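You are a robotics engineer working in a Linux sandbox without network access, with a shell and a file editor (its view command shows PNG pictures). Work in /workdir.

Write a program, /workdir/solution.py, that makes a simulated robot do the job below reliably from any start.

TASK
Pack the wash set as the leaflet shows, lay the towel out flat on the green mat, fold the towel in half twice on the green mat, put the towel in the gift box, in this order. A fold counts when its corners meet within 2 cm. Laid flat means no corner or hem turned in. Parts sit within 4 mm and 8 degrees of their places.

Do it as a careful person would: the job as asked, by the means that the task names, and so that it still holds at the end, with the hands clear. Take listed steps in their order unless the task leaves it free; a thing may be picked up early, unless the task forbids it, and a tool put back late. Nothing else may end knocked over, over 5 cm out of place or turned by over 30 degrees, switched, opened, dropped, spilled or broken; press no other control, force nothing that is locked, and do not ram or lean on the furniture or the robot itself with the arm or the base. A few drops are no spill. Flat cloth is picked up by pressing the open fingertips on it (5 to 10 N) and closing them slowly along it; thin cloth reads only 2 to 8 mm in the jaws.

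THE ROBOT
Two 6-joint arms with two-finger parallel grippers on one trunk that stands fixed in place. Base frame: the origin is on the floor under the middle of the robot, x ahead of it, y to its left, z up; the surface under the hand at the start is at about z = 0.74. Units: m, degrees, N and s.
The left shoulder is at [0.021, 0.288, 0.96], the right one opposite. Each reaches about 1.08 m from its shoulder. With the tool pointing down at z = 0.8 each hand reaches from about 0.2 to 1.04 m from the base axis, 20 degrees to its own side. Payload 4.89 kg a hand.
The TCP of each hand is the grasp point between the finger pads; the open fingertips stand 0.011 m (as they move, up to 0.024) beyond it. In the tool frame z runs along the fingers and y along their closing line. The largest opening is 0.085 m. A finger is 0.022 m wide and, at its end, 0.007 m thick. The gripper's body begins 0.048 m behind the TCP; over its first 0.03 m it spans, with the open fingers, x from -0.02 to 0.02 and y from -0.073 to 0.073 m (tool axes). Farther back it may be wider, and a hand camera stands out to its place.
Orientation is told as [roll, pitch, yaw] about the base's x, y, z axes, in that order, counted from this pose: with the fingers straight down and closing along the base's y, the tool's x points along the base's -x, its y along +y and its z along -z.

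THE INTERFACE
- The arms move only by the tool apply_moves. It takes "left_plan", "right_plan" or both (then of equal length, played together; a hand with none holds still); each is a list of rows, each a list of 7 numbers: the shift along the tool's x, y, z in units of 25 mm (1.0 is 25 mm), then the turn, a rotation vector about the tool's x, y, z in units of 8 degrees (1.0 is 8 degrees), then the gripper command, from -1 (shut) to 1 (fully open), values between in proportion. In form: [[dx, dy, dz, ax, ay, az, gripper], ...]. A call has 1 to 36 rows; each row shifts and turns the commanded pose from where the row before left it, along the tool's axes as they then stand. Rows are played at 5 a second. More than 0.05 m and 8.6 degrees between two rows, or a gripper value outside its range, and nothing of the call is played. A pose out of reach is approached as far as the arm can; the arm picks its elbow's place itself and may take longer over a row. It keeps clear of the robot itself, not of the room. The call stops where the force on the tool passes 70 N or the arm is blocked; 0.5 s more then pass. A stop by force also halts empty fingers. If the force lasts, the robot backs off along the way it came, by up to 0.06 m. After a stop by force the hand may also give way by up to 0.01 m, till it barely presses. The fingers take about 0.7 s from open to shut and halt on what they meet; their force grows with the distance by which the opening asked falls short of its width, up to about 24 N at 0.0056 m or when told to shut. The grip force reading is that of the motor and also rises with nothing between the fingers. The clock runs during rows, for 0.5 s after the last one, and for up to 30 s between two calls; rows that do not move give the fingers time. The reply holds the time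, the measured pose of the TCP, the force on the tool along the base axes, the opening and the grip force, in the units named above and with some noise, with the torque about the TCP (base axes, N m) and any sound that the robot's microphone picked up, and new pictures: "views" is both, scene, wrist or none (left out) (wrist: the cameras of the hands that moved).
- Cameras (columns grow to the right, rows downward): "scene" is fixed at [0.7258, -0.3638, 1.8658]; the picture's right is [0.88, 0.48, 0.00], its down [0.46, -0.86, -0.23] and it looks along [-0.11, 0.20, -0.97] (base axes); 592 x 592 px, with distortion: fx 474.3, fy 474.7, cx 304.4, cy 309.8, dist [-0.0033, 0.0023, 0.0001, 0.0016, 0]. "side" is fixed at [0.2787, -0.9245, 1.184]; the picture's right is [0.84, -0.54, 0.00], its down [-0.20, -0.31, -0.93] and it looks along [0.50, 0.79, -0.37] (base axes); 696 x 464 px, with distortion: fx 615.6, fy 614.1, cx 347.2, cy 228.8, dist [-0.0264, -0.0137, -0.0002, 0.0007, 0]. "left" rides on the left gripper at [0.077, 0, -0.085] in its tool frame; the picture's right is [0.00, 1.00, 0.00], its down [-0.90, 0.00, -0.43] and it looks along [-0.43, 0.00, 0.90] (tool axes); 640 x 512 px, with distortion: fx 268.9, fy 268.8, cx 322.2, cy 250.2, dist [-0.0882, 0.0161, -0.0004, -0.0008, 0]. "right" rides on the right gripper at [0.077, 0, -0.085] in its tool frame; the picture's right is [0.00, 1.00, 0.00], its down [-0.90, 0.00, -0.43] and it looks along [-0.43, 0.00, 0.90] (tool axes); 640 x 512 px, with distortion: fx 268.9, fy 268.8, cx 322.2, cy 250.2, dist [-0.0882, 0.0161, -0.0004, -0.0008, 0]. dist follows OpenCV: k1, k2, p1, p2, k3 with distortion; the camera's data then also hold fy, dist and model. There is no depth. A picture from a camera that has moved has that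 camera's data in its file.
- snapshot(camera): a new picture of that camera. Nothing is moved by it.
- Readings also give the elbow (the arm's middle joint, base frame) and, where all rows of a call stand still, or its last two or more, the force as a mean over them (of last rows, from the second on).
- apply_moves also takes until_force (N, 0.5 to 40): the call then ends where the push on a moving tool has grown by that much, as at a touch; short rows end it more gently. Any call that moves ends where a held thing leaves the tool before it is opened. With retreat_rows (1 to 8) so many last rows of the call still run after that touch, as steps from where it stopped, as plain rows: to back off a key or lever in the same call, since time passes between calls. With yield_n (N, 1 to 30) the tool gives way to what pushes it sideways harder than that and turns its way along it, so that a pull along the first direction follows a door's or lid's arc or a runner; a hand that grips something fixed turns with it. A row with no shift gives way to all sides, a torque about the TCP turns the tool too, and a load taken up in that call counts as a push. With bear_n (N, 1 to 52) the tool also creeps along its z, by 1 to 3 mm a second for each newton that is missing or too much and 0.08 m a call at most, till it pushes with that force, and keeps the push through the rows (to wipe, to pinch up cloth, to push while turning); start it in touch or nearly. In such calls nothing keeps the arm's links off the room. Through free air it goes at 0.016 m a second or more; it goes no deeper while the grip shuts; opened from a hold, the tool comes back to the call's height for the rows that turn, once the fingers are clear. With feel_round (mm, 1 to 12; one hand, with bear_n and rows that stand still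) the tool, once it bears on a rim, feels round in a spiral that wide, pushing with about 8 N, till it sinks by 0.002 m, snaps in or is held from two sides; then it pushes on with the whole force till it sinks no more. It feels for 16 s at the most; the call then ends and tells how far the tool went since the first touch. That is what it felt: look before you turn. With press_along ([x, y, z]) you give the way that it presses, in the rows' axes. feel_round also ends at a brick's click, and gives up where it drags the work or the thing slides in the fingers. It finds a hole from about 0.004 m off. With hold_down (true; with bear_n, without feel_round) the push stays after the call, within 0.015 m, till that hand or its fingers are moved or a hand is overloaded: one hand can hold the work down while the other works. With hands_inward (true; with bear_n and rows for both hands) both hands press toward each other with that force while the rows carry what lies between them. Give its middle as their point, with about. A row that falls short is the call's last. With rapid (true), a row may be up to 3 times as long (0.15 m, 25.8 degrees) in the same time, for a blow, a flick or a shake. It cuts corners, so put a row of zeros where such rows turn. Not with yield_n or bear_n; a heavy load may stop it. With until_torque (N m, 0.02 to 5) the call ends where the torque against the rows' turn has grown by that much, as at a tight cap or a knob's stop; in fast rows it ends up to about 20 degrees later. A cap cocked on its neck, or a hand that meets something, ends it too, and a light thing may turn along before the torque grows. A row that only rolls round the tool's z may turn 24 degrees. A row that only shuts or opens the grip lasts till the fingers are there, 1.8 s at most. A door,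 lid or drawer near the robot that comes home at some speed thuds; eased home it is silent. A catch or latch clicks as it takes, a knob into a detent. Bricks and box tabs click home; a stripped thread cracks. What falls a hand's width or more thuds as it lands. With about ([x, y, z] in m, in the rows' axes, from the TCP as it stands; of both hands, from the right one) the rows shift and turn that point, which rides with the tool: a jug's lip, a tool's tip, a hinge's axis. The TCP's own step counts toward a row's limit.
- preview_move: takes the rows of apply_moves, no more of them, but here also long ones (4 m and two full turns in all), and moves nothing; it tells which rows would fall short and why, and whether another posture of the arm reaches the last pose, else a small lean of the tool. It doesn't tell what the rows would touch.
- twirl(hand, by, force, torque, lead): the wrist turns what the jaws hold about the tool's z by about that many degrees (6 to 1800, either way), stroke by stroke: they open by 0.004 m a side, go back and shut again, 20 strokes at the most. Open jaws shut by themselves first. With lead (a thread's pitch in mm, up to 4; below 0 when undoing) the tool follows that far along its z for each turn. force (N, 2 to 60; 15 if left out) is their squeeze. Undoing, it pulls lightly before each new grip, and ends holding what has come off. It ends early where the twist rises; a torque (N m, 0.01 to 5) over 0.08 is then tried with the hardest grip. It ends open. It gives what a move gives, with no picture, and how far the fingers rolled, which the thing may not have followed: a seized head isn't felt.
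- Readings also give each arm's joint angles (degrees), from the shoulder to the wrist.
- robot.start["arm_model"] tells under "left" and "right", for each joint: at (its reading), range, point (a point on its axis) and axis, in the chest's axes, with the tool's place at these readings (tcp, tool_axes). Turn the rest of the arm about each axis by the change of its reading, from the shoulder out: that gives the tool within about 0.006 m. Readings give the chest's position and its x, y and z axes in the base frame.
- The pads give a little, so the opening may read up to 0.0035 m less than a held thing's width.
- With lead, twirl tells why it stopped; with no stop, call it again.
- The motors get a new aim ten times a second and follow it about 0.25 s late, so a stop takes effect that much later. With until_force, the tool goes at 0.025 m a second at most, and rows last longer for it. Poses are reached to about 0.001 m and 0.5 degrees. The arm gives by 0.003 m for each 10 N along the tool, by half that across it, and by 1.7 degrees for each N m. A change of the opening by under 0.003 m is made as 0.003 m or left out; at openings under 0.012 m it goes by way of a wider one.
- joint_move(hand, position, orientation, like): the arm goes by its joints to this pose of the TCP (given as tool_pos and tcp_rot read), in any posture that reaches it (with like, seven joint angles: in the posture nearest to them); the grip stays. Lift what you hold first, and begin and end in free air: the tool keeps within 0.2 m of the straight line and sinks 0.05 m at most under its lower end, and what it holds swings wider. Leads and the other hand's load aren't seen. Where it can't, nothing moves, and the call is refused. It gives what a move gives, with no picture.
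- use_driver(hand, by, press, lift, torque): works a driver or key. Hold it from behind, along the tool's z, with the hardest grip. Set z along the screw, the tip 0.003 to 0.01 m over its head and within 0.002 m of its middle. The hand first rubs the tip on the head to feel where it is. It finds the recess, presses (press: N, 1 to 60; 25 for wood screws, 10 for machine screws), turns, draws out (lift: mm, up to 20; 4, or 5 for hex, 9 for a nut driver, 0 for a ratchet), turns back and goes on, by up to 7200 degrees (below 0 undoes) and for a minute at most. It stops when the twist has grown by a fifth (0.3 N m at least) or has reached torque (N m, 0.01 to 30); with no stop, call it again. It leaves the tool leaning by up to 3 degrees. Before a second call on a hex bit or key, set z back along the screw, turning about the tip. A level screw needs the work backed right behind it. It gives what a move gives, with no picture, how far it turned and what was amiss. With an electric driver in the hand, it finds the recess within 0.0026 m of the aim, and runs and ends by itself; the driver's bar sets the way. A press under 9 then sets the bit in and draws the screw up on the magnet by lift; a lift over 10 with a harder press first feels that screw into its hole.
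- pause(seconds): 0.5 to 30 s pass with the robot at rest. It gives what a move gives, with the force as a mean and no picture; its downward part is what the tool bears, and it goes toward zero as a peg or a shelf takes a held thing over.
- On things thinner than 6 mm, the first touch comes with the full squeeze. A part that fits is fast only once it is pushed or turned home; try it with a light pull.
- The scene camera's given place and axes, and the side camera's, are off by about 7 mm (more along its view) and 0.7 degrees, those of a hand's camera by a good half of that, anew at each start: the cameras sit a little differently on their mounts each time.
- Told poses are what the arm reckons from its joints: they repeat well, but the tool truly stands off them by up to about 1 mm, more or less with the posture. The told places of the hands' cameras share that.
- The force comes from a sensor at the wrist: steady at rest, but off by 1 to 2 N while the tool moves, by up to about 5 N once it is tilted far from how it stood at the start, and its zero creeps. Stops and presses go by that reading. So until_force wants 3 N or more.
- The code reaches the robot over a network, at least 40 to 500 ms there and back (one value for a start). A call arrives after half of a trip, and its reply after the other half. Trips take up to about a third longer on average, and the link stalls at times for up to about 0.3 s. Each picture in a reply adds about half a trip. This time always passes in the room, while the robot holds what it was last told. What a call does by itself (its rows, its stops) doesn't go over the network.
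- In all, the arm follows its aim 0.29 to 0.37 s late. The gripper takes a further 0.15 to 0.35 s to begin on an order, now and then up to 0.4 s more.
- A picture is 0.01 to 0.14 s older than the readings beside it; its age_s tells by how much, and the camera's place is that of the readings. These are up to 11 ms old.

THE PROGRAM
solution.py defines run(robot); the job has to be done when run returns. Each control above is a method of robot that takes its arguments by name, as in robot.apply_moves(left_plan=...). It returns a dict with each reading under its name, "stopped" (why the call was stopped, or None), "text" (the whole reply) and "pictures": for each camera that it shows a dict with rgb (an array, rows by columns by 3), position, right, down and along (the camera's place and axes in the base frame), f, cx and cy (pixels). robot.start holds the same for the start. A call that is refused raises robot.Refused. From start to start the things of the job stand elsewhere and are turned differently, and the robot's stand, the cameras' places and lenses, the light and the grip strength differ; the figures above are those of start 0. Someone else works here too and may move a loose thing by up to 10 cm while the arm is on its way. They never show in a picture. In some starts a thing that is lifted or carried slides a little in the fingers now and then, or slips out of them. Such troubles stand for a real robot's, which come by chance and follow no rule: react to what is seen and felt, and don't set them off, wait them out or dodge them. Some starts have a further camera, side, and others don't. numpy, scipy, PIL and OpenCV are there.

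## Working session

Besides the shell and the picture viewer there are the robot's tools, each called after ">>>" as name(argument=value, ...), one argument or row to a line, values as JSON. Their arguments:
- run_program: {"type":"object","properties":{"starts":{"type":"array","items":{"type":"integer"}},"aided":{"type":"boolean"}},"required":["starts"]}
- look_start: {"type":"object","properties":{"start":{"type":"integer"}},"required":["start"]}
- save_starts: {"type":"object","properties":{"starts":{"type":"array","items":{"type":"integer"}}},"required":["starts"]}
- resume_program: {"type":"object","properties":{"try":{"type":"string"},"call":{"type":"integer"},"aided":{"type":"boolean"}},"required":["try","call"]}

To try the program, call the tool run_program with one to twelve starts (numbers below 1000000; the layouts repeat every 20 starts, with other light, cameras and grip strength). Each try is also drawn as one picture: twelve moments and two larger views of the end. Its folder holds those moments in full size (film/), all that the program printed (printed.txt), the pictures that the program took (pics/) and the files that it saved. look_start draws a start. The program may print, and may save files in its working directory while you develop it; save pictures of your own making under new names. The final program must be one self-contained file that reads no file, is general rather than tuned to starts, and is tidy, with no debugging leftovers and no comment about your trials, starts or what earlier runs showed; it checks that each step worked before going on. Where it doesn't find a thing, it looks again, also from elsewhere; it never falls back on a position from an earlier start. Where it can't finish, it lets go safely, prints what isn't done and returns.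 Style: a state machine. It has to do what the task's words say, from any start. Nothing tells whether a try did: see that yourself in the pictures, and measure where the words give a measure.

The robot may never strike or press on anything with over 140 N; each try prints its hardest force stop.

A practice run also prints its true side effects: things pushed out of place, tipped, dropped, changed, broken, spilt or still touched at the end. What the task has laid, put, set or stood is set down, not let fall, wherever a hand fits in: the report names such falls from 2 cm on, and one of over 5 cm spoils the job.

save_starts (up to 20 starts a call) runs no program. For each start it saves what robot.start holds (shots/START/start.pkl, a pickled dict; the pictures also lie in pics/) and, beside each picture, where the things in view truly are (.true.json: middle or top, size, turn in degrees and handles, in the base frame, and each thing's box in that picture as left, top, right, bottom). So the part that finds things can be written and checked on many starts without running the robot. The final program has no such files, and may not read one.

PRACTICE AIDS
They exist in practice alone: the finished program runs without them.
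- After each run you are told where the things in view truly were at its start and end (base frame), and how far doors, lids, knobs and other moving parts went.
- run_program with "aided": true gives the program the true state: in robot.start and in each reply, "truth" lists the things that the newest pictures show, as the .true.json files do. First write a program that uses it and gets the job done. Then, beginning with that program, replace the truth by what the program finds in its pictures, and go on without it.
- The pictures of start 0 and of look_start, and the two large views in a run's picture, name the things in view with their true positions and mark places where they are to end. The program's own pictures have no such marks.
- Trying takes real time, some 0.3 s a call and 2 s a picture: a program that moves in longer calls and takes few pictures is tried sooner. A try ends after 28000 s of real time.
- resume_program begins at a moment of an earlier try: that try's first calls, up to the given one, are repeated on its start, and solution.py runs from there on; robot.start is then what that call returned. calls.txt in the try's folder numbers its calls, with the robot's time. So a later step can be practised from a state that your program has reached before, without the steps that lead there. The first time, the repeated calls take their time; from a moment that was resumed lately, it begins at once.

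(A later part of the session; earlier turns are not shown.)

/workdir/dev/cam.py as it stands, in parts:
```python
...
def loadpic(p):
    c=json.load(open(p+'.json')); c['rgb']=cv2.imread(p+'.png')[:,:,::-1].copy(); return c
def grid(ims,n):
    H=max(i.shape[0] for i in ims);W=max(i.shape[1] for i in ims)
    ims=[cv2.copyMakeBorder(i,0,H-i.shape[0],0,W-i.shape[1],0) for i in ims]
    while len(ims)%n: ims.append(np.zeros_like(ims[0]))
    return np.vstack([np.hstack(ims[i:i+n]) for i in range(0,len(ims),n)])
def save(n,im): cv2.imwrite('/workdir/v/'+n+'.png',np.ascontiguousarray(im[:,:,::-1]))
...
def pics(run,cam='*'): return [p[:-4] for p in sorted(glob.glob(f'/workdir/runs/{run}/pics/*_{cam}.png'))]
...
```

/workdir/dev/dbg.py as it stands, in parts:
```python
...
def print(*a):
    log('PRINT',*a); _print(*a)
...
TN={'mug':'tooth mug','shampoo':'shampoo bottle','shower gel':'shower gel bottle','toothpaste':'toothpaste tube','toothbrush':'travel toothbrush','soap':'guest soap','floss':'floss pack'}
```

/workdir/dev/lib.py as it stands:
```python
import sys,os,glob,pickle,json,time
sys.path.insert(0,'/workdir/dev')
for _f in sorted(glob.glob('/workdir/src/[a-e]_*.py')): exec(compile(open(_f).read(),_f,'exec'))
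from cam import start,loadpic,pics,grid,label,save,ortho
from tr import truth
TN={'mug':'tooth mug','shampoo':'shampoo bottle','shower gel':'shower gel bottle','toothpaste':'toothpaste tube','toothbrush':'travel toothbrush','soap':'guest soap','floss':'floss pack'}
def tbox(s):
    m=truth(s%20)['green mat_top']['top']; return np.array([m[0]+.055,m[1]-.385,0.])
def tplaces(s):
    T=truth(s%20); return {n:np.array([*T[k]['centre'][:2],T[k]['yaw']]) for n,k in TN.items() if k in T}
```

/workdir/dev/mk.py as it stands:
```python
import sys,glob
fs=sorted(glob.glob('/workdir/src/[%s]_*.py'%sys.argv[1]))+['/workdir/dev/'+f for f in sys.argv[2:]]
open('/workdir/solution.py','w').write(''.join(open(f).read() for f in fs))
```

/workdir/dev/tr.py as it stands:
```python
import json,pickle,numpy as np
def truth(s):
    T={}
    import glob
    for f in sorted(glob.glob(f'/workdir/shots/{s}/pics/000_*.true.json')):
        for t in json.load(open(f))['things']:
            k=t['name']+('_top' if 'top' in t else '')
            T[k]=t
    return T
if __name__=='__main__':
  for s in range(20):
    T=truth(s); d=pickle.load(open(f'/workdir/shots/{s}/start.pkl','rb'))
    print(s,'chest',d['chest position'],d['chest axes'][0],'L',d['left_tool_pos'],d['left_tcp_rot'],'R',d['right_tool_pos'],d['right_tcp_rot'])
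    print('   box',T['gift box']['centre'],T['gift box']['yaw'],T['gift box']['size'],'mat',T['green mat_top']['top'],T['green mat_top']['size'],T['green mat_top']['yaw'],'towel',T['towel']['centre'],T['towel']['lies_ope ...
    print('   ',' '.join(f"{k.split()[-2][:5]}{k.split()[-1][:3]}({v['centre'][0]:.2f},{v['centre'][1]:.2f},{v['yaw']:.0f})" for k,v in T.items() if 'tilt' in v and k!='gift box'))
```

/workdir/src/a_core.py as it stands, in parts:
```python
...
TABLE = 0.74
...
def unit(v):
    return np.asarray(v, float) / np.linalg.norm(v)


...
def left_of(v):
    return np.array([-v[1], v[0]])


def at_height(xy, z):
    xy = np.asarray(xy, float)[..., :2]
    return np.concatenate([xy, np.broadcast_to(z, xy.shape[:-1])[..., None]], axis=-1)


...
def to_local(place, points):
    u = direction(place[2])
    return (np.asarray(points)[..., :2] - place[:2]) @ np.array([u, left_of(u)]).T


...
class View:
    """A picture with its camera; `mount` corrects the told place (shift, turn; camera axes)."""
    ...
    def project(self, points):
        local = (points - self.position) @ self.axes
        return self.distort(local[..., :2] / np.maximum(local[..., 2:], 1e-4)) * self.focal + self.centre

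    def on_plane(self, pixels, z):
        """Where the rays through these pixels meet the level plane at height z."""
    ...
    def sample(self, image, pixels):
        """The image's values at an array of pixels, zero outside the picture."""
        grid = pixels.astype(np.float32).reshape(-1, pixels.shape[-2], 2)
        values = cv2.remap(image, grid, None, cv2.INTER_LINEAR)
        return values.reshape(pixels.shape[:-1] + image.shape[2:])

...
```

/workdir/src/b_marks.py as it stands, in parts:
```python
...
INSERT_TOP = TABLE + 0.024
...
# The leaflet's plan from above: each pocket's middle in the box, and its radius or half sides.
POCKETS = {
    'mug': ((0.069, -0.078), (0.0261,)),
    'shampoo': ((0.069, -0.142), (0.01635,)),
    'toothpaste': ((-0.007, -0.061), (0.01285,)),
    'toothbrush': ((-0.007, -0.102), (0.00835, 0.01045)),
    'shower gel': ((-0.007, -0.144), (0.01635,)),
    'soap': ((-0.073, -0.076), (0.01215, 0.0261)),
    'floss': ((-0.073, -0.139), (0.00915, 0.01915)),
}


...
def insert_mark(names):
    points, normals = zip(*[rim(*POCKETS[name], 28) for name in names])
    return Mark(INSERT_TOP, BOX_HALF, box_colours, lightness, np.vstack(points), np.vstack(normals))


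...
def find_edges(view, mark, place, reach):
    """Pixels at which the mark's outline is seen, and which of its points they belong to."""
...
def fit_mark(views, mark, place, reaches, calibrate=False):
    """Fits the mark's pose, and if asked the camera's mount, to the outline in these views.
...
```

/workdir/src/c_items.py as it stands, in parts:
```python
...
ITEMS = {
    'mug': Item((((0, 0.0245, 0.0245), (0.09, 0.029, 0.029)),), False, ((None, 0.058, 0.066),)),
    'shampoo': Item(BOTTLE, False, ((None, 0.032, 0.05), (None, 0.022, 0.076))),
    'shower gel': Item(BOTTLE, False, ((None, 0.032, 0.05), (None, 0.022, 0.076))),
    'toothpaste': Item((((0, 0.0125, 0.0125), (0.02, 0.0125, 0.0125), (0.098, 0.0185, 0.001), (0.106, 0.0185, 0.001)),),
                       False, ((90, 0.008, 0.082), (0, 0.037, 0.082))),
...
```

>>> run_program(
  starts=[20,22,26,27,30,31,33,38],
  aided=true,
)

```text
start 20: the program ran to its end; ended at 221 s after 155 calls; force stops 0; side effects: none; picture: runs/008_start20/film.png
truly, at the start (base frame, m): tooth mug middle [0.62, -0.503, 0.785], turned -72.0 degrees; shampoo bottle middle [0.649, -0.417, 0.786], turned 130.0 degrees; shower gel bottle middle [0.771, -0.551, 0.786], turned -139.0 degrees; toothpaste tube middle [0.59, -0.313, 0.793], turned 129.0 degrees; travel toothbrush middle [0.639, -0.353, 0.797], turned -66.0 degrees; guest soap middle [0.636, -0.257, 0.773], turned 0.0 degrees; floss pack middle [0.585, -0.167, 0.769], turned 69.0 degrees; towel middle [0.763, 0.457, 0.759], its own corners [[0.733, 0.541, 0.745], [0.813, 0.446, 0.742], [0.751, 0.326, 0.743], [0.667, 0.498, 0.744]], 35% lying open; green mat top [0.77, 0.105, 0.742], turned -90.0 degrees; gift box top [0.825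, -0.218, 0.744], turned -90.0 degrees; gift box middle [0.825, -0.28, 0.76], turned -90.0 degrees
truly, at the end (base frame, m): tooth mug middle [0.892, -0.359, 0.789], turned -72.0 degrees; shampoo bottle middle [0.892, -0.423, 0.79], turned -110.0 degrees; shower gel bottle middle [0.816, -0.425, 0.79], turned -138.0 degrees; toothpaste tube middle [0.814, -0.33, 0.809], turned 99.0 degrees; travel toothbrush middle [0.817, -0.383, 0.801], turned -90.0 degrees; guest soap middle [0.75, -0.357, 0.777], turned -90.0 degrees; floss pack middle [0.751, -0.419, 0.773], turned 90.0 degrees; towel middle [0.763, 0.457, 0.759], its own corners [[0.733, 0.541, 0.745], [0.813, 0.446, 0.742], [0.751, 0.326, 0.743], [0.667, 0.498, 0.744]], 35% lying open; green mat top [0.77, 0.105, 0.742], turned -90.0 degrees; gift box top [0.825, -0.219, 0.744], turned -90.0 degrees; gift box middle [0.825, -0.281, 0.76], turned -90.0 degrees; leaflet middle [1.06, -0.316, 0.873], turned -90.0 degrees

start 22: the program ran to its end; ended at 221 s after 146 calls; force stops 0; side effects: none; picture: runs/008_start22/film.png
truly, at the start (base frame, m): tooth mug middle [0.671, -0.368, 0.785], turned 72.0 degrees; shampoo bottle middle [0.669, -0.066, 0.786], turned -80.0 degrees; shower gel bottle middle [0.66, -0.228, 0.786], turned -23.0 degrees; toothpaste tube middle [0.719, -0.14, 0.793], turned 104.0 degrees; travel toothbrush middle [0.694, -0.276, 0.797], turned -84.0 degrees; guest soap middle [0.649, -0.148, 0.773], turned -60.0 degrees; floss pack middle [0.722, -0.214, 0.769], turned -32.0 degrees; towel middle [0.803, 0.422, 0.759], its own corners [[0.814, 0.511, 0.744], [0.844, 0.391, 0.742], [0.729, 0.309, 0.745], [0.732, 0.508, 0.743]], 37% lying open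; green mat top [0.82, 0.155, 0.742], turned -90.0 degrees; gift box top [0.875, -0.168, 0.744], turned -90.0 degrees; gift box middle [0.875, -0.23, 0.76], turned -90.0 degrees
truly, at the end (base frame, m): tooth mug middle [0.942, -0.307, 0.789], turned 73.0 degrees; shampoo bottle middle [0.942, -0.371, 0.79], turned -161.0 degrees; shower gel bottle middle [0.867, -0.372, 0.79], turned -13.0 degrees; toothpaste tube middle [0.867, -0.289, 0.797], turned -90.0 degrees; travel toothbrush middle [0.867, -0.331, 0.801], turned -90.0 degrees; guest soap middle [0.8, -0.306, 0.777], turned -90.0 degrees; floss pack middle [0.801, -0.368, 0.773], turned -90.0 degrees; towel middle [0.803, 0.422, 0.759], its own corners [[0.814, 0.511, 0.744], [0.844, 0.391, 0.742], [0.729, 0.309, 0.745], [0.732, 0.508, 0.743]], 37% lying open; green mat top [0.82, 0.155, 0.742], turned -90.0 degrees; gift box top [0.876, -0.167, 0.744], turned -90.0 degrees; gift box middle [0.875, -0.229, 0.76], turned -90.0 degrees; leaflet middle [1.137, -0.071, 0.873], turned -101.0 degrees

start 26: the program ran to its end; ended at 208 s after 149 calls; force stops 0; side effects: none; picture: runs/008_start26/film.png
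truly, at the start (base frame, m): tooth mug middle [0.733, -0.352, 0.785], turned -85.0 degrees; shampoo bottle middle [0.695, -0.163, 0.786], turned 81.0 degrees; shower gel bottle middle [0.674, -0.274, 0.786], turned -60.0 degrees; toothpaste tube middle [0.71, -0.028, 0.793], turned 147.0 degrees; travel toothbrush middle [0.778, -0.254, 0.797], turned -75.0 degrees; guest soap middle [0.717, -0.218, 0.773], turned 161.0 degrees; floss pack middle [0.769, -0.111, 0.769], turned 48.0 degrees; towel middle [0.81, 0.483, 0.758], its own corners [[0.809, 0.573, 0.744], [0.863, 0.461, 0.743], [0.746, 0.35, 0.745], [0.732, 0.545, 0.744]], 37% lying open; green mat top [0.87, 0.205, 0.742], turned -90.0 degrees; gift box top [0.925, -0.118, 0.744], turned -90.0 degrees; gift box middle [0.925, -0.18, 0.76], turned -90.0 degrees
truly, at the end (base frame, m): tooth mug middle [0.993, -0.257, 0.789], turned -85.0 degrees; shampoo bottle middle [0.993, -0.322, 0.79], turned 81.0 degrees; shower gel bottle middle [0.917, -0.324, 0.79], turned -60.0 degrees; toothpaste tube middle [0.917, -0.241, 0.797], turned 90.0 degrees; travel toothbrush middle [0.917, -0.282, 0.801], turned -90.0 degrees; guest soap middle [0.85, -0.256, 0.777], turned 90.0 degrees; floss pack middle [0.851, -0.319, 0.773], turned 90.0 degrees; towel middle [0.81, 0.483, 0.758], its own corners [[0.809, 0.573, 0.744], [0.863, 0.461, 0.743], [0.746, 0.35, 0.745], [0.732, 0.545, 0.744]], 37% lying open; green mat top [0.87, 0.205, 0.742], turned -90.0 degrees; gift box top [0.925, -0.118, 0.744], turned -90.0 degrees; gift box middle [0.925, -0.18, 0.76], turned -90.0 degrees

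start 27: the program ran to its end; ended at 223 s after 156 calls; force stops 0; side effects: none; picture: runs/008_start27/film.png
truly, at the start (base frame, m): tooth mug middle [0.616, -0.329, 0.785], turned 85.0 degrees; shampoo bottle middle [0.601, -0.022, 0.786], turned 101.0 degrees; shower gel bottle middle [0.685, -0.39, 0.786], turned 63.0 degrees; toothpaste tube middle [0.624, -0.189, 0.793], turned -125.0 degrees; travel toothbrush middle [0.586, -0.135, 0.797], turned -113.0 degrees; guest soap middle [0.644, -0.086, 0.773], turned 86.0 degrees; floss pack middle [0.654, -0.023, 0.769], turned -61.0 degrees; towel middle [0.784, 0.523, 0.758], its own corners [[0.739, 0.604, 0.745], [0.835, 0.525, 0.742], [0.785, 0.388, 0.745], [0.68, 0.556, 0.743]], 36% lying open; green mat top [0.77, 0.205, 0.742], turned -90.0 degrees; gift box top [0.825, -0.118, 0.744], turned -90.0 degrees; gift box middle [0.825, -0.18, 0.76], turned -90.0 degrees
truly, at the end (base frame, m): tooth mug middle [0.894, -0.256, 0.789], turned 84.0 degrees; shampoo bottle middle [0.894, -0.32, 0.79], turned -179.0 degrees; shower gel bottle middle [0.818, -0.322, 0.79], turned 63.0 degrees; toothpaste tube middle [0.819, -0.239, 0.797], turned 90.0 degrees; travel toothbrush middle [0.819, -0.279, 0.801], turned -90.0 degrees; guest soap middle [0.75, -0.261, 0.799], turned 91.0 degrees; floss pack middle [0.752, -0.315, 0.773], turned -90.0 degrees; towel middle [0.784, 0.523, 0.758], its own corners [[0.739, 0.604, 0.745], [0.835, 0.525, 0.742], [0.785, 0.388, 0.745], [0.68, 0.556, 0.743]], 36% lying open; green mat top [0.77, 0.205, 0.742], turned -90.0 degrees; gift box top [0.828, -0.115, 0.744], turned -90.0 degrees; gift box middle [0.827, -0.177, 0.76], turned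 -90.0 degrees

start 30: the program ran to its end; ended at 201 s after 151 calls; force stops 0; side effects: none; picture: runs/008_start30/film.png
truly, at the start (base frame, m): tooth mug middle [0.539, -0.594, 0.785], turned -151.0 degrees; shampoo bottle middle [0.568, -0.229, 0.786], turned -111.0 degrees; shower gel bottle middle [0.515, -0.516, 0.786], turned 114.0 degrees; toothpaste tube middle [0.565, -0.458, 0.793], turned 6.0 degrees; travel toothbrush middle [0.572, -0.418, 0.797], turned -90.0 degrees; guest soap middle [0.495, -0.367, 0.773], turned 89.0 degrees; floss pack middle [0.551, -0.332, 0.769], turned -15.0 degrees; towel middle [0.699, 0.331, 0.757], its own corners [[0.663, 0.415, 0.744], [0.757, 0.329, 0.742], [0.693, 0.193, 0.745], [0.588, 0.366, 0.744]], 37% lying open; green mat top [0.67, 0.005, 0.742], turned -90.0 degrees; gift box top [0.725, -0.318, 0.744], turned -90.0 degrees; gift box middle [0.725, -0.38, 0.76], turned -90.0 degrees
truly, at the end (base frame, m): tooth mug middle [0.792, -0.457, 0.789], turned -151.0 degrees; shampoo bottle middle [0.792, -0.522, 0.79], turned -30.0 degrees; shower gel bottle middle [0.717, -0.524, 0.79], turned 114.0 degrees; toothpaste tube middle [0.715, -0.441, 0.797], turned 91.0 degrees; travel toothbrush middle [0.716, -0.482, 0.801], turned -90.0 degrees; guest soap middle [0.65, -0.456, 0.777], turned 91.0 degrees; floss pack middle [0.65, -0.52, 0.773], turned -89.0 degrees; towel middle [0.699, 0.331, 0.757], its own corners [[0.663, 0.415, 0.744], [0.757, 0.329, 0.742], [0.693, 0.193, 0.745], [0.588, 0.366, 0.744]], 37% lying open; green mat top [0.67, 0.005, 0.742], turned -90.0 degrees; gift box top [0.723, -0.318, 0.744], turned -90.0 degrees; gift box middle [0.723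, -0.38, 0.76], turned -90.0 degrees

start 31: the program ran to its end; ended at 260 s after 151 calls; force stops 0; side effects: none; picture: runs/008_start31/film.png
truly, at the start (base frame, m): tooth mug middle [0.809, -0.554, 0.785], turned -83.0 degrees; shampoo bottle middle [0.721, -0.149, 0.787], turned 100.0 degrees; shower gel bottle middle [0.716, -0.397, 0.786], turned -8.0 degrees; toothpaste tube middle [0.692, -0.474, 0.793], turned -76.0 degrees; travel toothbrush middle [0.767, -0.403, 0.797], turned -77.0 degrees; guest soap middle [0.749, -0.299, 0.773], turned 10.0 degrees; floss pack middle [0.694, -0.217, 0.769], turned -75.0 degrees; towel middle [0.841, 0.357, 0.758], its own corners [[0.846, 0.446, 0.744], [0.891, 0.331, 0.743], [0.768, 0.228, 0.745], [0.768, 0.422, 0.744]], 37% lying open; green mat top [0.87, 0.055, 0.742], turned -90.0 degrees; gift box top [0.925, -0.268, 0.744], turned -90.0 degrees
truly, at the end (base frame, m): tooth mug middle [0.994, -0.407, 0.789], turned -80.0 degrees; shampoo bottle middle [0.993, -0.472, 0.79], turned 99.0 degrees; shower gel bottle middle [0.918, -0.474, 0.79], turned -18.0 degrees; toothpaste tube middle [0.918, -0.39, 0.797], turned -90.0 degrees; travel toothbrush middle [0.917, -0.431, 0.801], turned -90.0 degrees; guest soap middle [0.851, -0.405, 0.777], turned 91.0 degrees; floss pack middle [0.851, -0.468, 0.773], turned -90.0 degrees; towel middle [0.841, 0.357, 0.758], its own corners [[0.846, 0.446, 0.744], [0.891, 0.331, 0.743], [0.768, 0.228, 0.745], [0.768, 0.422, 0.744]], 37% lying open; green mat top [0.87, 0.055, 0.742], turned -90.0 degrees; gift box top [0.925, -0.267, 0.744], turned -90.0 degrees; gift box middle [0.925, -0.329, 0.76], turned -90.0 degrees;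 leaflet middle [1.216, -0.3, 0.873], turned -96.0 degrees

start 33: the program ran to its end; ended at 228 s after 158 calls; force stops 0; side effects: none; picture: runs/008_start33/film.png
truly, at the start (base frame, m): tooth mug middle [0.645, -0.449, 0.785], turned 163.0 degrees; shampoo bottle middle [0.639, -0.366, 0.786], turned 60.0 degrees; shower gel bottle middle [0.657, -0.193, 0.786], turned 41.0 degrees; toothpaste tube middle [0.593, -0.114, 0.793], turned -73.0 degrees; travel toothbrush middle [0.686, -0.305, 0.797], turned -102.0 degrees; guest soap middle [0.591, -0.187, 0.773], turned -156.0 degrees; floss pack middle [0.597, -0.279, 0.769], turned 142.0 degrees; towel middle [0.709, 0.383, 0.757], its own corners [[0.68, 0.471, 0.745], [0.767, 0.373, 0.743], [0.686, 0.24, 0.745], [0.612, 0.422, 0.744]], 38% lying open; green mat top [0.77, 0.105, 0.742], turned -90.0 degrees; gift box top [0.825, -0.218, 0.744], turned -90.0 degrees; gift box middle [0.825, -0.28, 0.76], turned -90.0 degrees
truly, at the end (base frame, m): tooth mug middle [0.893, -0.357, 0.789], turned 164.0 degrees; shampoo bottle middle [0.894, -0.42, 0.79], turned -19.0 degrees; shower gel bottle middle [0.817, -0.424, 0.79], turned 42.0 degrees; toothpaste tube middle [0.843, -0.291, 0.766], turned 175.0 degrees; travel toothbrush middle [0.817, -0.381, 0.801], turned -90.0 degrees; guest soap middle [0.751, -0.355, 0.777], turned -90.0 degrees; floss pack middle [0.751, -0.418, 0.773], turned 89.0 degrees; towel middle [0.709, 0.383, 0.757], its own corners [[0.68, 0.471, 0.745], [0.767, 0.373, 0.743], [0.686, 0.24, 0.745], [0.612, 0.422, 0.744]], 38% lying open; green mat top [0.77, 0.105, 0.742], turned -90.0 degrees; gift box top [0.825, -0.217, 0.744], turned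 -90.0 degrees; gift box middle [0.825, -0.279, 0.76], turned -90.0 degrees; leaflet middle [1.085, -0.203, 0.873], turned -98.0 degrees

start 38: the program ran to its end; ended at 239 s after 158 calls; force stops 0; side effects: none; picture: runs/008_start38/film.png
truly, at the start (base frame, m): tooth mug middle [0.679, -0.554, 0.785], turned -123.0 degrees; shampoo bottle middle [0.559, -0.169, 0.786], turned -160.0 degrees; shower gel bottle middle [0.602, -0.432, 0.786], turned -50.0 degrees; toothpaste tube middle [0.619, -0.139, 0.793], turned 121.0 degrees; travel toothbrush middle [0.624, -0.329, 0.797], turned -77.0 degrees; guest soap middle [0.574, -0.351, 0.773], turned -49.0 degrees; floss pack middle [0.604, -0.268, 0.769], turned 64.0 degrees; towel middle [0.742, 0.356, 0.758], its own corners [[0.747, 0.446, 0.744], [0.793, 0.331, 0.743], [0.664, 0.226, 0.745], [0.668, 0.423, 0.744]], 38% lying open; green mat top [0.72, 0.105, 0.742], turned -90.0 degrees; gift box top [0.775, -0.218, 0.744], turned -90.0 degrees; gift box middle [0.775, -0.28, 0.76], turned -90.0 degrees
truly, at the end (base frame, m): tooth mug middle [0.839, -0.357, 0.789], turned -124.0 degrees; shampoo bottle middle [0.839, -0.421, 0.79], turned -80.0 degrees; shower gel bottle middle [0.762, -0.423, 0.79], turned -51.0 degrees; toothpaste tube middle [0.762, -0.339, 0.797], turned 89.0 degrees; travel toothbrush middle [0.762, -0.381, 0.801], turned -90.0 degrees; guest soap middle [0.701, -0.355, 0.799], turned -89.0 degrees; floss pack middle [0.696, -0.417, 0.773], turned 90.0 degrees; towel middle [0.742, 0.356, 0.758], its own corners [[0.747, 0.446, 0.744], [0.793, 0.331, 0.743], [0.664, 0.226, 0.745], [0.668, 0.423, 0.744]], 38% lying open; green mat top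 [0.72, 0.105, 0.742], turned -90.0 degrees; gift box top [0.771, -0.216, 0.744], turned -90.0 degrees; gift box middle [0.771, -0.278, 0.76], turned -90.0 degrees
```

```bash
cd /workdir
for d in runs/008_*; do echo $d; grep -E "^box|DEPTH|MOVED|left the tool" $d/log.txt | awk '{printf "%s | ", $0} END {print ""}' | sed 's/DEPTH//g' | cut -c1-900; done
```

```text
runs/008_start20
box [0.8235, -0.2814, 0.0688] [0.2204, -4.7953, -2.3353, 0.477, 3.9635, -0.2053] 0.9936 | 1 mug 19.9 [0.0012, -0.0002] | 1 shampoo 19.8 [0.0003, -0.0004] | 1 shower gel 20.3 [0.0004, -0.0004] | 1 toothpaste -1.7 [0.0004, -0.0006] | 2 toothpaste -2.9 [0.001, -0.0021] | 1 toothbrush -1.8 [0.0001, -0.0001] | 2 toothbrush 20.8 [-0.0005, -0.0008] | 1 floss 20.2 [-0.0001, 0.0009] | 1 soap 19.9 [0.0002, 0.0005] | 
runs/008_start22
box [0.8733, -0.23, -0.035] [3.9032, -3.7409, 4.5423, -7.9217, 8.7566, 1.8445] 0.9566 | 1 mug 20.1 [0.0, -0.0005] | 1 shampoo 20.1 [0.0005, -0.0006] | 1 shower gel 20.0 [0.001, 0.0] | 1 toothpaste 20.1 [-0.0004, -0.0006] | 1 toothbrush -2.0 [-0.0007, -0.0007] | 2 toothbrush 19.9 [0.0003, 0.0001] | 1 floss -2.0 [0.0, -0.0001] | 2 floss 20.1 [0.0011, 0.0013] | 1 soap 20.2 [0.0004, -0.0004] | 
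runs/008_start26
box [0.9234, -0.1796, 0.0379] [-3.5388, -4.6473, -1.2991, -4.7327, 2.6047, 7.8912] 0.9847 | 1 mug 19.6 [0.0006, -0.0004] | 1 shampoo 20.0 [0.0001, -0.0] | 1 shower gel 20.2 [0.0, -0.0005] | 1 toothpaste 19.9 [-0.0008, -0.0005] | 1 toothbrush 20.1 [-0.0001, -0.0004] | 1 floss 19.9 [0.0005, -0.0006] | 1 soap 20.0 [0.0001, -0.0002] | 
runs/008_start27
box [0.8228, -0.1816, 0.2498] [0.0876, -1.5027, 0.6736, 1.234, 9.3933, -1.9534] 0.898 | 1 mug 20.1 [0.0005, -0.0004] | 1 shampoo 20.5 [0.0002, 0.0007] | 1 shower gel 20.1 [-0.0003, 0.0007] | 1 toothpaste 20.1 [0.0004, -0.0003] | 1 toothbrush -1.7 [-0.0004, 0.0002] | 2 toothbrush 20.4 [0.0008, 0.0022] | 1 floss -2.0 [-0.0001, 0.0001] | 2 floss 20.1 [0.0016, 0.0036] | 1 soap -2.0 [-0.0, -0.0002] | 2 soap -1.6 [0.0004, -0.0029] | 
runs/008_start30
box [0.7236, -0.3794, 0.2127] [2.7716, -3.0346, -4.3992, -5.6711, 7.1406, -1.9165] 0.9923 | 1 mug 20.0 [-0.0002, 0.0] | 1 shampoo 19.9 [0.0004, 0.0001] | 1 shower gel 20.1 [0.0006, -0.0005] | 1 toothpaste 20.2 [0.0003, -0.0001] | 1 toothbrush 20.2 [-0.0001, -0.0002] | 1 floss 20.1 [0.0001, -0.0002] | 1 soap -1.9 [-0.0007, 0.0007] | 2 soap 20.0 [-0.0004, -0.0002] | 
runs/008_start31
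box [0.9243, -0.3292, 0.0307] [-1.106, -1.7072, 3.7454, -2.4022, 3.595, -2.8638] 0.8724 | 1 mug 19.8 [0.0003, -0.0004] | 1 shampoo 14.2 [0.0003, 0.0004] | 2 shampoo 14.2 [-0.0019, -0.0006] | 1 shower gel 20.1 [0.0003, -0.0007] | 1 toothpaste 20.0 [-0.0, 0.0011] | 1 toothbrush 20.2 [0.0001, -0.0003] | 1 floss 20.0 [0.0005, -0.0004] | 1 soap 19.8 [-0.0004, 0.0006] | 
runs/008_start33
box [0.8229, -0.2795, -0.1476] [0.9263, 3.1073, 3.3063, -0.8774, 4.0866, 5.2011] 0.8686 | 1 mug 2.2 [0.0012, -0.0004] | 2 mug 20.4 [-0.002, -0.0015] | 1 shampoo -1.6 [0.0, 0.0005] | 2 shampoo 20.4 [-0.0021, -0.0022] | 1 shower gel -1.9 [-0.0001, 0.0004] | 2 shower gel 19.9 [0.0004, 0.0033] | 1 toothpaste -1.8 [-0.0005, 0.0004] | 2 toothpaste -2.6 [-0.0005, -0.0014] | 1 toothbrush -1.8 [-0.0001, 0.0] | 2 toothbrush 20.0 [0.0018, -0.0019] | 1 floss -1.8 [0.0002, 0.0001] | 2 floss 20.2 [0.0012, -0.0002] | 1 soap 20.2 [-0.0, -0.0004] | 
runs/008_start38
box [0.7742, -0.2808, 0.1627] [1.6977, 1.9886, -0.4411, -1.4371, 4.9314, 2.7373] 0.9885 | 1 mug 19.6 [-0.0001, -0.0001] | 1 shampoo -1.8 [0.0, -0.0004] | 2 shampoo 20.1 [-0.0023, -0.0015] | 1 shower gel -1.9 [0.0006, -0.0004] | 2 shower gel 19.8 [-0.0014, -0.0011] | 1 toothpaste -2.0 [0.0, 0.0007] | 2 toothpaste -2.5 [0.0008, -0.0002] | 1 toothbrush -2.3 [0.0002, 0.0003] | 2 toothbrush 19.9 [-0.0022, 0.0011] | 1 floss -1.8 [-0.0008, -0.0004] | 2 floss 20.1 [-0.0044, -0.001] | 1 soap -1.9 [-0.0001, 0.0] | 2 soap -1.6 [-0.0005, 0.0019] | 
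```

```bash
cd /workdir; awk '/ITEM toothpaste/,/ITEM toothbrush/' runs/008_start20/log.txt | cut -c1-260; grep -B1 -A3 -i "felt\|spiral" runs/008_start20/texts.txt | head -30 | cut -c1-400
```

```text
ITEM toothpaste [0.59, -0.313, 129.0] Grasp(cost=np.float64(0.7046559833355522), room=0.02, width=0.008, height=0.082, tilt=0, pick_yaw=np.float64(-51.0), put_yaw=np.float64(-89.93119666711044))
  [run] t=96.4/177 r p=[0.5905, -0.3119, 0.9004] r=[-0.2, 0.1, -51.0] F=[0.2, -0.3, 0.7] gap=0.0187 gf=0.0 
  look 26 right run:hover toothpaste
  [run] t=97.8/180 r p=[0.5899, -0.313, 0.8472] r=[-0.3, 0.1, -51.0] F=[-0.2, 0.0, 0.6] gap=0.0187 gf=0.0 
settled [0.1, 0.0, -0.7251]
  [run] t=99.5/182 r p=[0.5898, -0.3131, 0.847] r=[-0.3, 0.1, -51.0] F=[-0.4, 0.2, 0.5] gap=0.0088 gf=27.6 
  look 27 right run:gripped toothpaste
truth {'name': 'toothpaste tube', 'centre': [0.59, -0.313, 0.793], 'size': [0.037, 0.025, 0.106], 'yaw': 129.0, 'tilt': 1, 'foot_top_z': [0.74, 0.846]}
off [-0.2349, 0.7786, 106.9971]
  [run] t=101.5/187 r p=[0.5891, -0.3132, 0.9713] r=[0.0, -0.1, -51.0] F=[-0.4, 0.0, -0.1] gap=0.0088 gf=27.6 
  look 28 right run:lifted toothpaste
  [run] t=104.3/193 r p=[0.817, -0.3425, 0.8981] r=[0.4, 0.1, -90.0] F=[0.0, 0.3, 0.2] gap=0.0088 gf=27.4 
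  look 29 right run:over toothpaste
  [run] t=105.6/196 r p=[0.8169, -0.3427, 0.8755] r=[0.0, -0.1, -90.3] F=[-0.5, 0.1, 0.4] gap=0.0088 gf=28.0 
  [settle] t=106.6/198 r p=[0.8161, -0.3417, 0.8742] r=[0.0, -0.1, -90.3] F=[0.6, 0.1, 0.3] gap=0.0088 gf=27.4 
  [settle] t=107.7/199 r p=[0.8163, -0.3418, 0.8754] r=[0.0, -0.1, -90.3] F=[0.2, -0.2, -0.5] gap=0.0088 gf=27.3 
  [settle] t=108.8/202 r p=[0.8167, -0.3426, 0.8752] r=[0.0, -0.1, -90.3] F=[0.3, 0.1, 0.0] gap=0.0088 gf=27.2 
settled [-0.1508, 0.6356, -0.2034]
  look 30 right run:close toothpaste
truth {'name': 'toothpaste tube', 'centre': [0.817, -0.342, 0.821], 'size': [0.037, 0.025, 0.106], 'yaw': 90.0, 'tilt': 1, 'foot_top_z': [0.768, 0.875]}
  [run] t=110.1/205 r p=[0.8169, -0.3426, 0.8727] r=[0.0, -0.1, -90.3] F=[0.4, 0.6, 0.7] gap=0.0088 gf=28.0 stopped in row 3 (right hand): the force on the tool changed by as much as was asked; the commanded pose now lies on the row's line, as far along as the
DEPTH1 toothpaste -1.7 [0.0004, -0.0006]
  look 31 right run:blocked toothpaste
truth {'name': 'toothpaste tube', 'centre': [0.817, -0.342, 0.819], 'size': [0.037, 0.025, 0.106], 'yaw': 90.0, 'tilt': 1, 'foot_top_z': [0.766, 0.872]}
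  [run] t=127.5/244 r p=[0.8172, -0.3448, 0.8739] r=[0.2, 0.3, -89.2] F=[0.7, 2.5, 5.9] gap=0.0085 gf=27.5 
DEPTH2 toothpaste -2.9 [0.001, -0.0021]
  [run] t=129.6/248 r p=[0.8172, -0.3448, 0.8739] r=[0.2, 0.3, -89.2] F=[-0.2, 1.0, 0.5] gap=0.0163 gf=0.0 
  [run] t=130.5/250 r p=[0.8167, -0.3455, 0.8815] r=[-0.2, -0.1, -90.2] F=[0.1, -0.3, 0.6] gap=0.0163 gf=0.0 
  look 32 right run:done toothpaste
END toothpaste [-0.0025, 0.0134, 187.9312] [0.753, 0.865] 16
  [run] t=131.7/253 r p=[0.7763, -0.3455, 0.899] r=[-0.1, -0.1, -90.2] F=[0.5, -0.2, 1.1] gap=0.0163 gf=0.0 
ITEM toothbrush [0.639, -0.353, -66.0] Grasp(cost=np.float64(0.7796559833355521), room=np.float64(0.016), width=0.016, height=0.085, tilt=0, pick_yaw=np.float64(-66.0), put_yaw=np.float64(-89.93119666711043))
```

```bash
cd /workdir/dev; cat >> lib.py <<'E'
def load(run):
    """pictures of a run made with dbg.py: list of (meta, picture)"""
    M=pickle.load(open(f'/workdir/runs/{run}/meta.pkl','rb'))
    P=[p for p in pics(run) if not os.path.basename(p).startswith('000_')]
    return [(m,p) for m,p in zip(M,P)]
def ttp(m,n): t=m['truth'][TN[n]]; return np.array([*t['centre'][:2],t['yaw']])
E
python3 - <<'E'
from lib import *
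L=load('008_start20'); print(len(L),L[-1][0]['tag'],L[-1][1])
ims=[]
for t in ('hover','lifted','over','close'):
    for n in ITEMS:
        m,p=[x for x in L if x[0]['tag']==f'run:{t} {n}'][0]
        ims.append(loadpic(p)['rgb'][130:450,185:455])
save('a',grid(ims,7))
E
```

```text
51 run:done soap /workdir/runs/008_start20/pics/179_right
```

View /workdir/v/a.png

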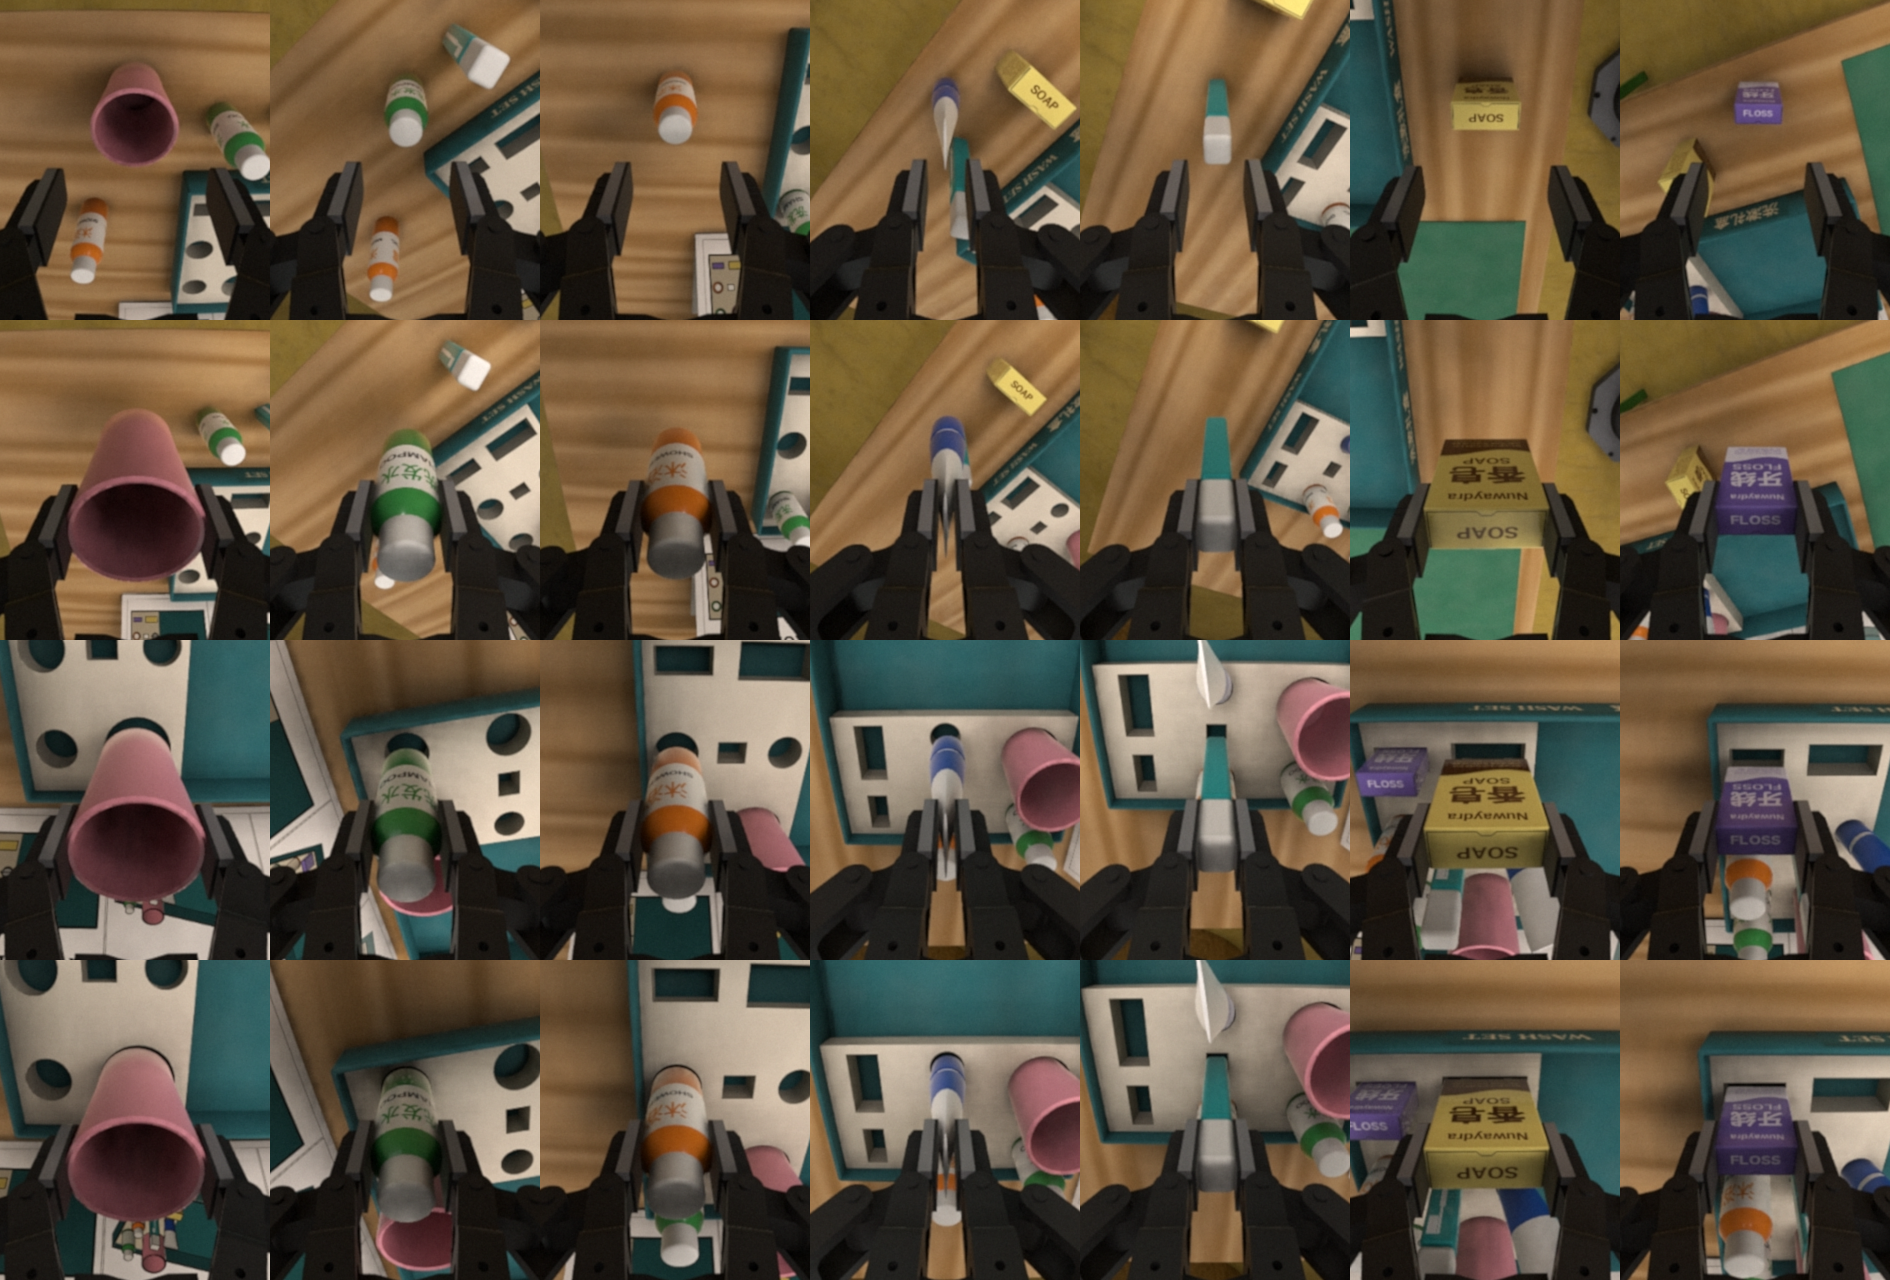

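```bash
cd /workdir/dev; cat > t2.py <<'E'
from lib import *
from scipy.sparse import lil_matrix
runs=sorted(os.path.basename(d) for d in glob.glob('/workdir/runs/008_*'))
names=list(POCKETS); INS=insert_mark(POCKETS); D=[]
for r in runs:
    L=load(r); s=int(r.split('start')[1])
    V=[View(loadpic(p)) for m,p in L if m['tag'] in('run:cal',) and m['camera']=='right']
    box,mount,q=fit_mark(V,INS,tbox(s),(.009,.006,.004,.002,.002),True)
    E=[find_edges(View(v.picture,mount),INS,box,.002) for v in V]
    D.append((s,V,box,mount,E))
pid=np.repeat(np.arange(7),28)
def res(x,per=False):
    g=x[1:29].reshape(7,4)/1000; z=INSERT_TOP+x[0]/1000; o=[]
    shift=(g[pid,:2]*INS.normals).sum(1)+(INS.normals**2*g[pid,2:]).sum(1)
    for k,(s,V,box,mount,E) in enumerate(D):
        y=x[29+9*k:38+9*k]; pl=tbox(s)+y[:3]*[.001,.001,.3]; mo=y[3:]/1000
        for v,(px,good) in zip(V,E):
            o.append(1000*(((to_local(pl,View(v.picture,mo).on_plane(px,z))-INS.points[good])*INS.normals[good]).sum(1)-shift[good]))
        o.append(y[:3]*[.4,.4,.4]); o.append(y[3:]*.08)
    return o if per else np.concatenate(o)
x=np.zeros(29+9*len(D))
for k,d in enumerate(D): x[32+9*k:38+9*k]=d[3]*1000
r=least_squares(res,x,loss='cauchy',f_scale=.3,max_nfev=15); x=r.x
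print('z',INSERT_TOP+x[0]/1000)
for n,g in zip(names,x[1:29].reshape(7,4)): print(n,np.round(np.array(POCKETS[n][0])*1000+g[:2],2),np.round(np.array(POCKETS[n][1])*1000+g[2:],2))
o=res(x,True)
for k,d in enumerate(D): print(d[0],np.round(x[29+9*k:38+9*k],1),[round(float(np.median(abs(e))),2) for e in o[6*k:6*k+4]])
E
time python3 t2.py; grep -h "age" ../runs/008_start33/pics/00[2-6]*.json | head -3; python3 -c "
import json;print(json.load(open('/workdir/runs/008_start33/pics/002_right.json')))"; ls ../runs/008_start33/pics | head -20; head -16 ../runs/008_start33/log.txt | cut -c1-200
```

```text
z 0.7647023796138829
mug [ 67.18 -77.86] [26.16 26.18]
shampoo [  67.21 -141.69] [16.51 16.51]
toothpaste [ -8.62 -60.95] [13.   13.04]
toothbrush [  -8.6  -101.79] [ 8.61 10.56]
shower gel [  -8.56 -143.69] [16.53 16.49]
soap [-74.45 -75.93] [12.29 26.23]
floss [ -74.35 -138.72] [ 9.26 19.27]
20 [-0.  -1.6  0.3  0.2 -4.6 -2.6  0.   4.  -1.1] [0.32, 0.09, 0.13, 0.1]
22 [-0.2 -0.2 -0.1  4.  -3.7  4.3 -8.8  8.6  1.2] [0.4, 0.17, 0.15, 0.12]
26 [-0.   0.2  0.1 -3.5 -4.5 -1.6 -5.   2.3  7.6] [0.13, 0.1, 0.17, 0.11]
27 [-0.5 -1.8  0.6  0.2 -1.2  0.2  1.1  9.1 -1.5] [0.13, 0.15, 0.15, 0.18]
30 [ 0.2  0.4  0.6  2.8 -2.8 -4.7 -5.8  7.2 -1.6] [0.18, 0.08, 0.11, 0.07]
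31 [ 1.   0.6  0.1 -1.1 -1.6  3.4 -2.8  3.6 -2.9] [0.14, 0.12, 0.32, 0.15]
33 [-0.5  0.3 -0.4  1.   3.4  2.8 -0.9  3.6  4.3] [0.15, 0.16, 0.19, 0.16]
38 [ 0.7 -1.   0.6  1.8  2.1 -0.7 -1.8  4.6  1.7] [0.22, 0.1, 0.08, 0.08]
{"position": [0.5905, -0.3834, 1.0835], "right": [0.0008, 1.0, 0.0025], "down": [0.9034, -0.0017, 0.4289], "along": [0.4289, 0.0019, -0.9034], "f": 268.9, "cx": 322.2, "cy": 250.2, "fy": 268.8, "dist": [-0.0882, 0.0161, -0.0004, -0.0008, 0], "model": "radial", "age_s": 0.016}
{"position": [0.572, 0.3103, 1.831], "right": [-0.9922, -0.1249, 0.0], "down": [-0.1193, 0.9473, -0.2973], "along": [0.0371, -0.295, -0.9548], "f": 460.4, "cx": 304.4, "cy": 309.8, "fy": 460.8, "dist": [-0.0033, 0.0023, 0.0001, 0.0016, 0], "model": "radial", "age_s": 0.047}
{"position": [0.7612, -0.459, 0.9831], "right": [-0.9411, 0.3382, -0.0035], "down": [0.3041, 0.8506, 0.4291], "along": [0.1481, 0.4027, -0.9033], "f": 268.9, "cx": 322.2, "cy": 250.2, "fy": 268.8, "dist": [-0.0882, 0.0161, -0.0004, -0.0008, 0], "model": "radial", "age_s": 0.031}
{'position': [0.5905, -0.3834, 1.0835], 'right': [0.0008, 1.0, 0.0025], 'down': [0.9034, -0.0017, 0.4289], 'along': [0.4289, 0.0019, -0.9034], 'f': 268.9, 'cx': 322.2, 'cy': 250.2, 'fy': 268.8, 'dist': [-0.0882, 0.0161, -0.0004, -0.0008, 0], 'model': 'radial', 'age_s': 0.016}
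000_left.json
000_left.png
000_right.json
000_right.png
000_scene.json
000_scene.png
000_side.json
000_side.png
002_right.json
002_right.png
003_scene.json
003_scene.png
005_right.json
005_right.png
008_right.json
008_right.png
010_right.json
010_right.png
013_right.json
013_right.png
  [run] t=3.4/6 l p=[0.42, 0.5497, 1.0801] r=[-0.1, 0.0, -0.1] F=[0.6, -0.2, 0.0] gap=0.0852 gf=0.1 r p=[0.6678, -0.3842, 0.9997] r=[0.1, 0.1, -0.1] F=[-0.5, 0.3, 0.3] gap=0.0852 gf=0.0 
  look 1 right run:cal
  look 2 scene run:cal
  [run] t=6.1/13 r p=[0.7881, -0.3877, 0.8995] r=[-0.2, 0.2, 70.2] F=[-0.1, 0.1, 0.0] gap=0.0852 gf=0.0 
  look 3 right run:cal
  [run] t=8.7/17 r p=[0.7881, -0.3872, 0.901] r=[0.3, -0.1, -0.2] F=[0.0, 0.1, 0.3] gap=0.0852 gf=0.0 
  look 4 right run:cal
  [run] t=11.3/22 r p=[0.788, -0.3884, 0.8998] r=[-0.2, 0.0, -70.1] F=[0.0, -0.1, 0.0] gap=0.0852 gf=0.0 
  look 5 right run:cal
box [0.8229, -0.2795, -0.1476] [0.9263, 3.1073, 3.3063, -0.8774, 4.0866, 5.2011] 0.8686
  [run] t=15.2/29 r p=[0.7125, -0.4592, 0.9703] r=[0.0, -0.3, 0.2] F=[0.5, -0.1, -0.1] gap=0.0852 gf=0.0 
  look 6 right run:survey
  [run] t=18.3/34 r p=[0.713, -0.2007, 0.9699] r=[-0.2, 0.2, 0.0] F=[-0.2, -0.1, 0.2] gap=0.0852 gf=0.1 
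  look 7 right run:survey
ITEM mug [0.645, -0.449, 163.0] Grasp(cost=0.0, room=0.02, width=0.058, height=0.066, tilt=0, pick_yaw=0, put_yaw=0)
  [run] t=21.9/38 r p=[0.6452, -0.4473, 0.8997] r=[0.1, 0.1, 0.2] F=[0.2, -0.3, -0.1] gap=0.0691 gf=0.1 
real	0m31.300s
user	0m33.355s
sys	0m0.531s
```

```bash
cd /workdir/dev; python3 - <<'E'
import re
p='/workdir/src/b_marks.py'; s=open(p).read()
a=s.index("POCKETS = {"); b=s.index("}\n",a)+2
s=s[:a]+'''POCKETS = {
    'mug': ((0.068, -0.078), (0.0262,)),
    'shampoo': ((0.068, -0.142), (0.01655,)),
    'toothpaste': ((-0.008, -0.061), (0.01305,)),
    'toothbrush': ((-0.008, -0.102), (0.0086, 0.0106)),
    'shower gel': ((-0.008, -0.144), (0.01655,)),
    'soap': ((-0.074, -0.076), (0.0123, 0.0263)),
    'floss': ((-0.074, -0.139), (0.0093, 0.0193)),
}
'''+s[b:]
open(p,'w').write(s)
E
cat > t3.py <<'E'
from lib import *
runs=sorted(os.path.basename(d) for d in glob.glob('/workdir/runs/008_*'))
ims=[]
for n in ITEMS:
  row=[]
  for r,t in ((runs[0],'gripped'),(runs[1],'survey'),(runs[2],'survey'),(runs[5],'survey'),(runs[7],'survey')):
    L=load(r); mount=L[-1][0]['mount']
    C=[(m,p) for m,p in L if m['tag'].startswith('run:'+t) and (t=='survey' or n in m['tag'])]
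    m0=[m for m,p in L if m['tag']=='run:survey'][-1]; P=ttp(m0,n)
    def dist(x): return abs(np.linalg.norm(np.array(json.load(open(x[1]+'.json'))['position'][:2])-P[:2])-.17)
    m,p=min(C,key=dist); v=View(loadpic(p),mount)
    u=unit(v.position[:2]-P[:2]); 
    zs=np.arange(.125,-.012,-.0005); ws=np.arange(-.04,.04,.0005)
    rr={'mug':.027,'shampoo':.016,'shower gel':.016,'toothpaste':.0125}.get(n,.01)
    G=np.array([[at_height(P[:2]+u*rr+left_of(u)*w,TABLE+z) for w in ws] for z in zs])
    im=v.sample(v.rgb,v.project(G)).copy()
    for z in np.arange(0,.121,.01): im[int((.125-z)/.0005),:6+8*(round(z*100)%5==0)]=255
    row.append(im)
  ims.append(np.vstack(row[:4]))
save('a',np.hstack(ims))
E
python3 t3.py
```

```text
(no output)
```

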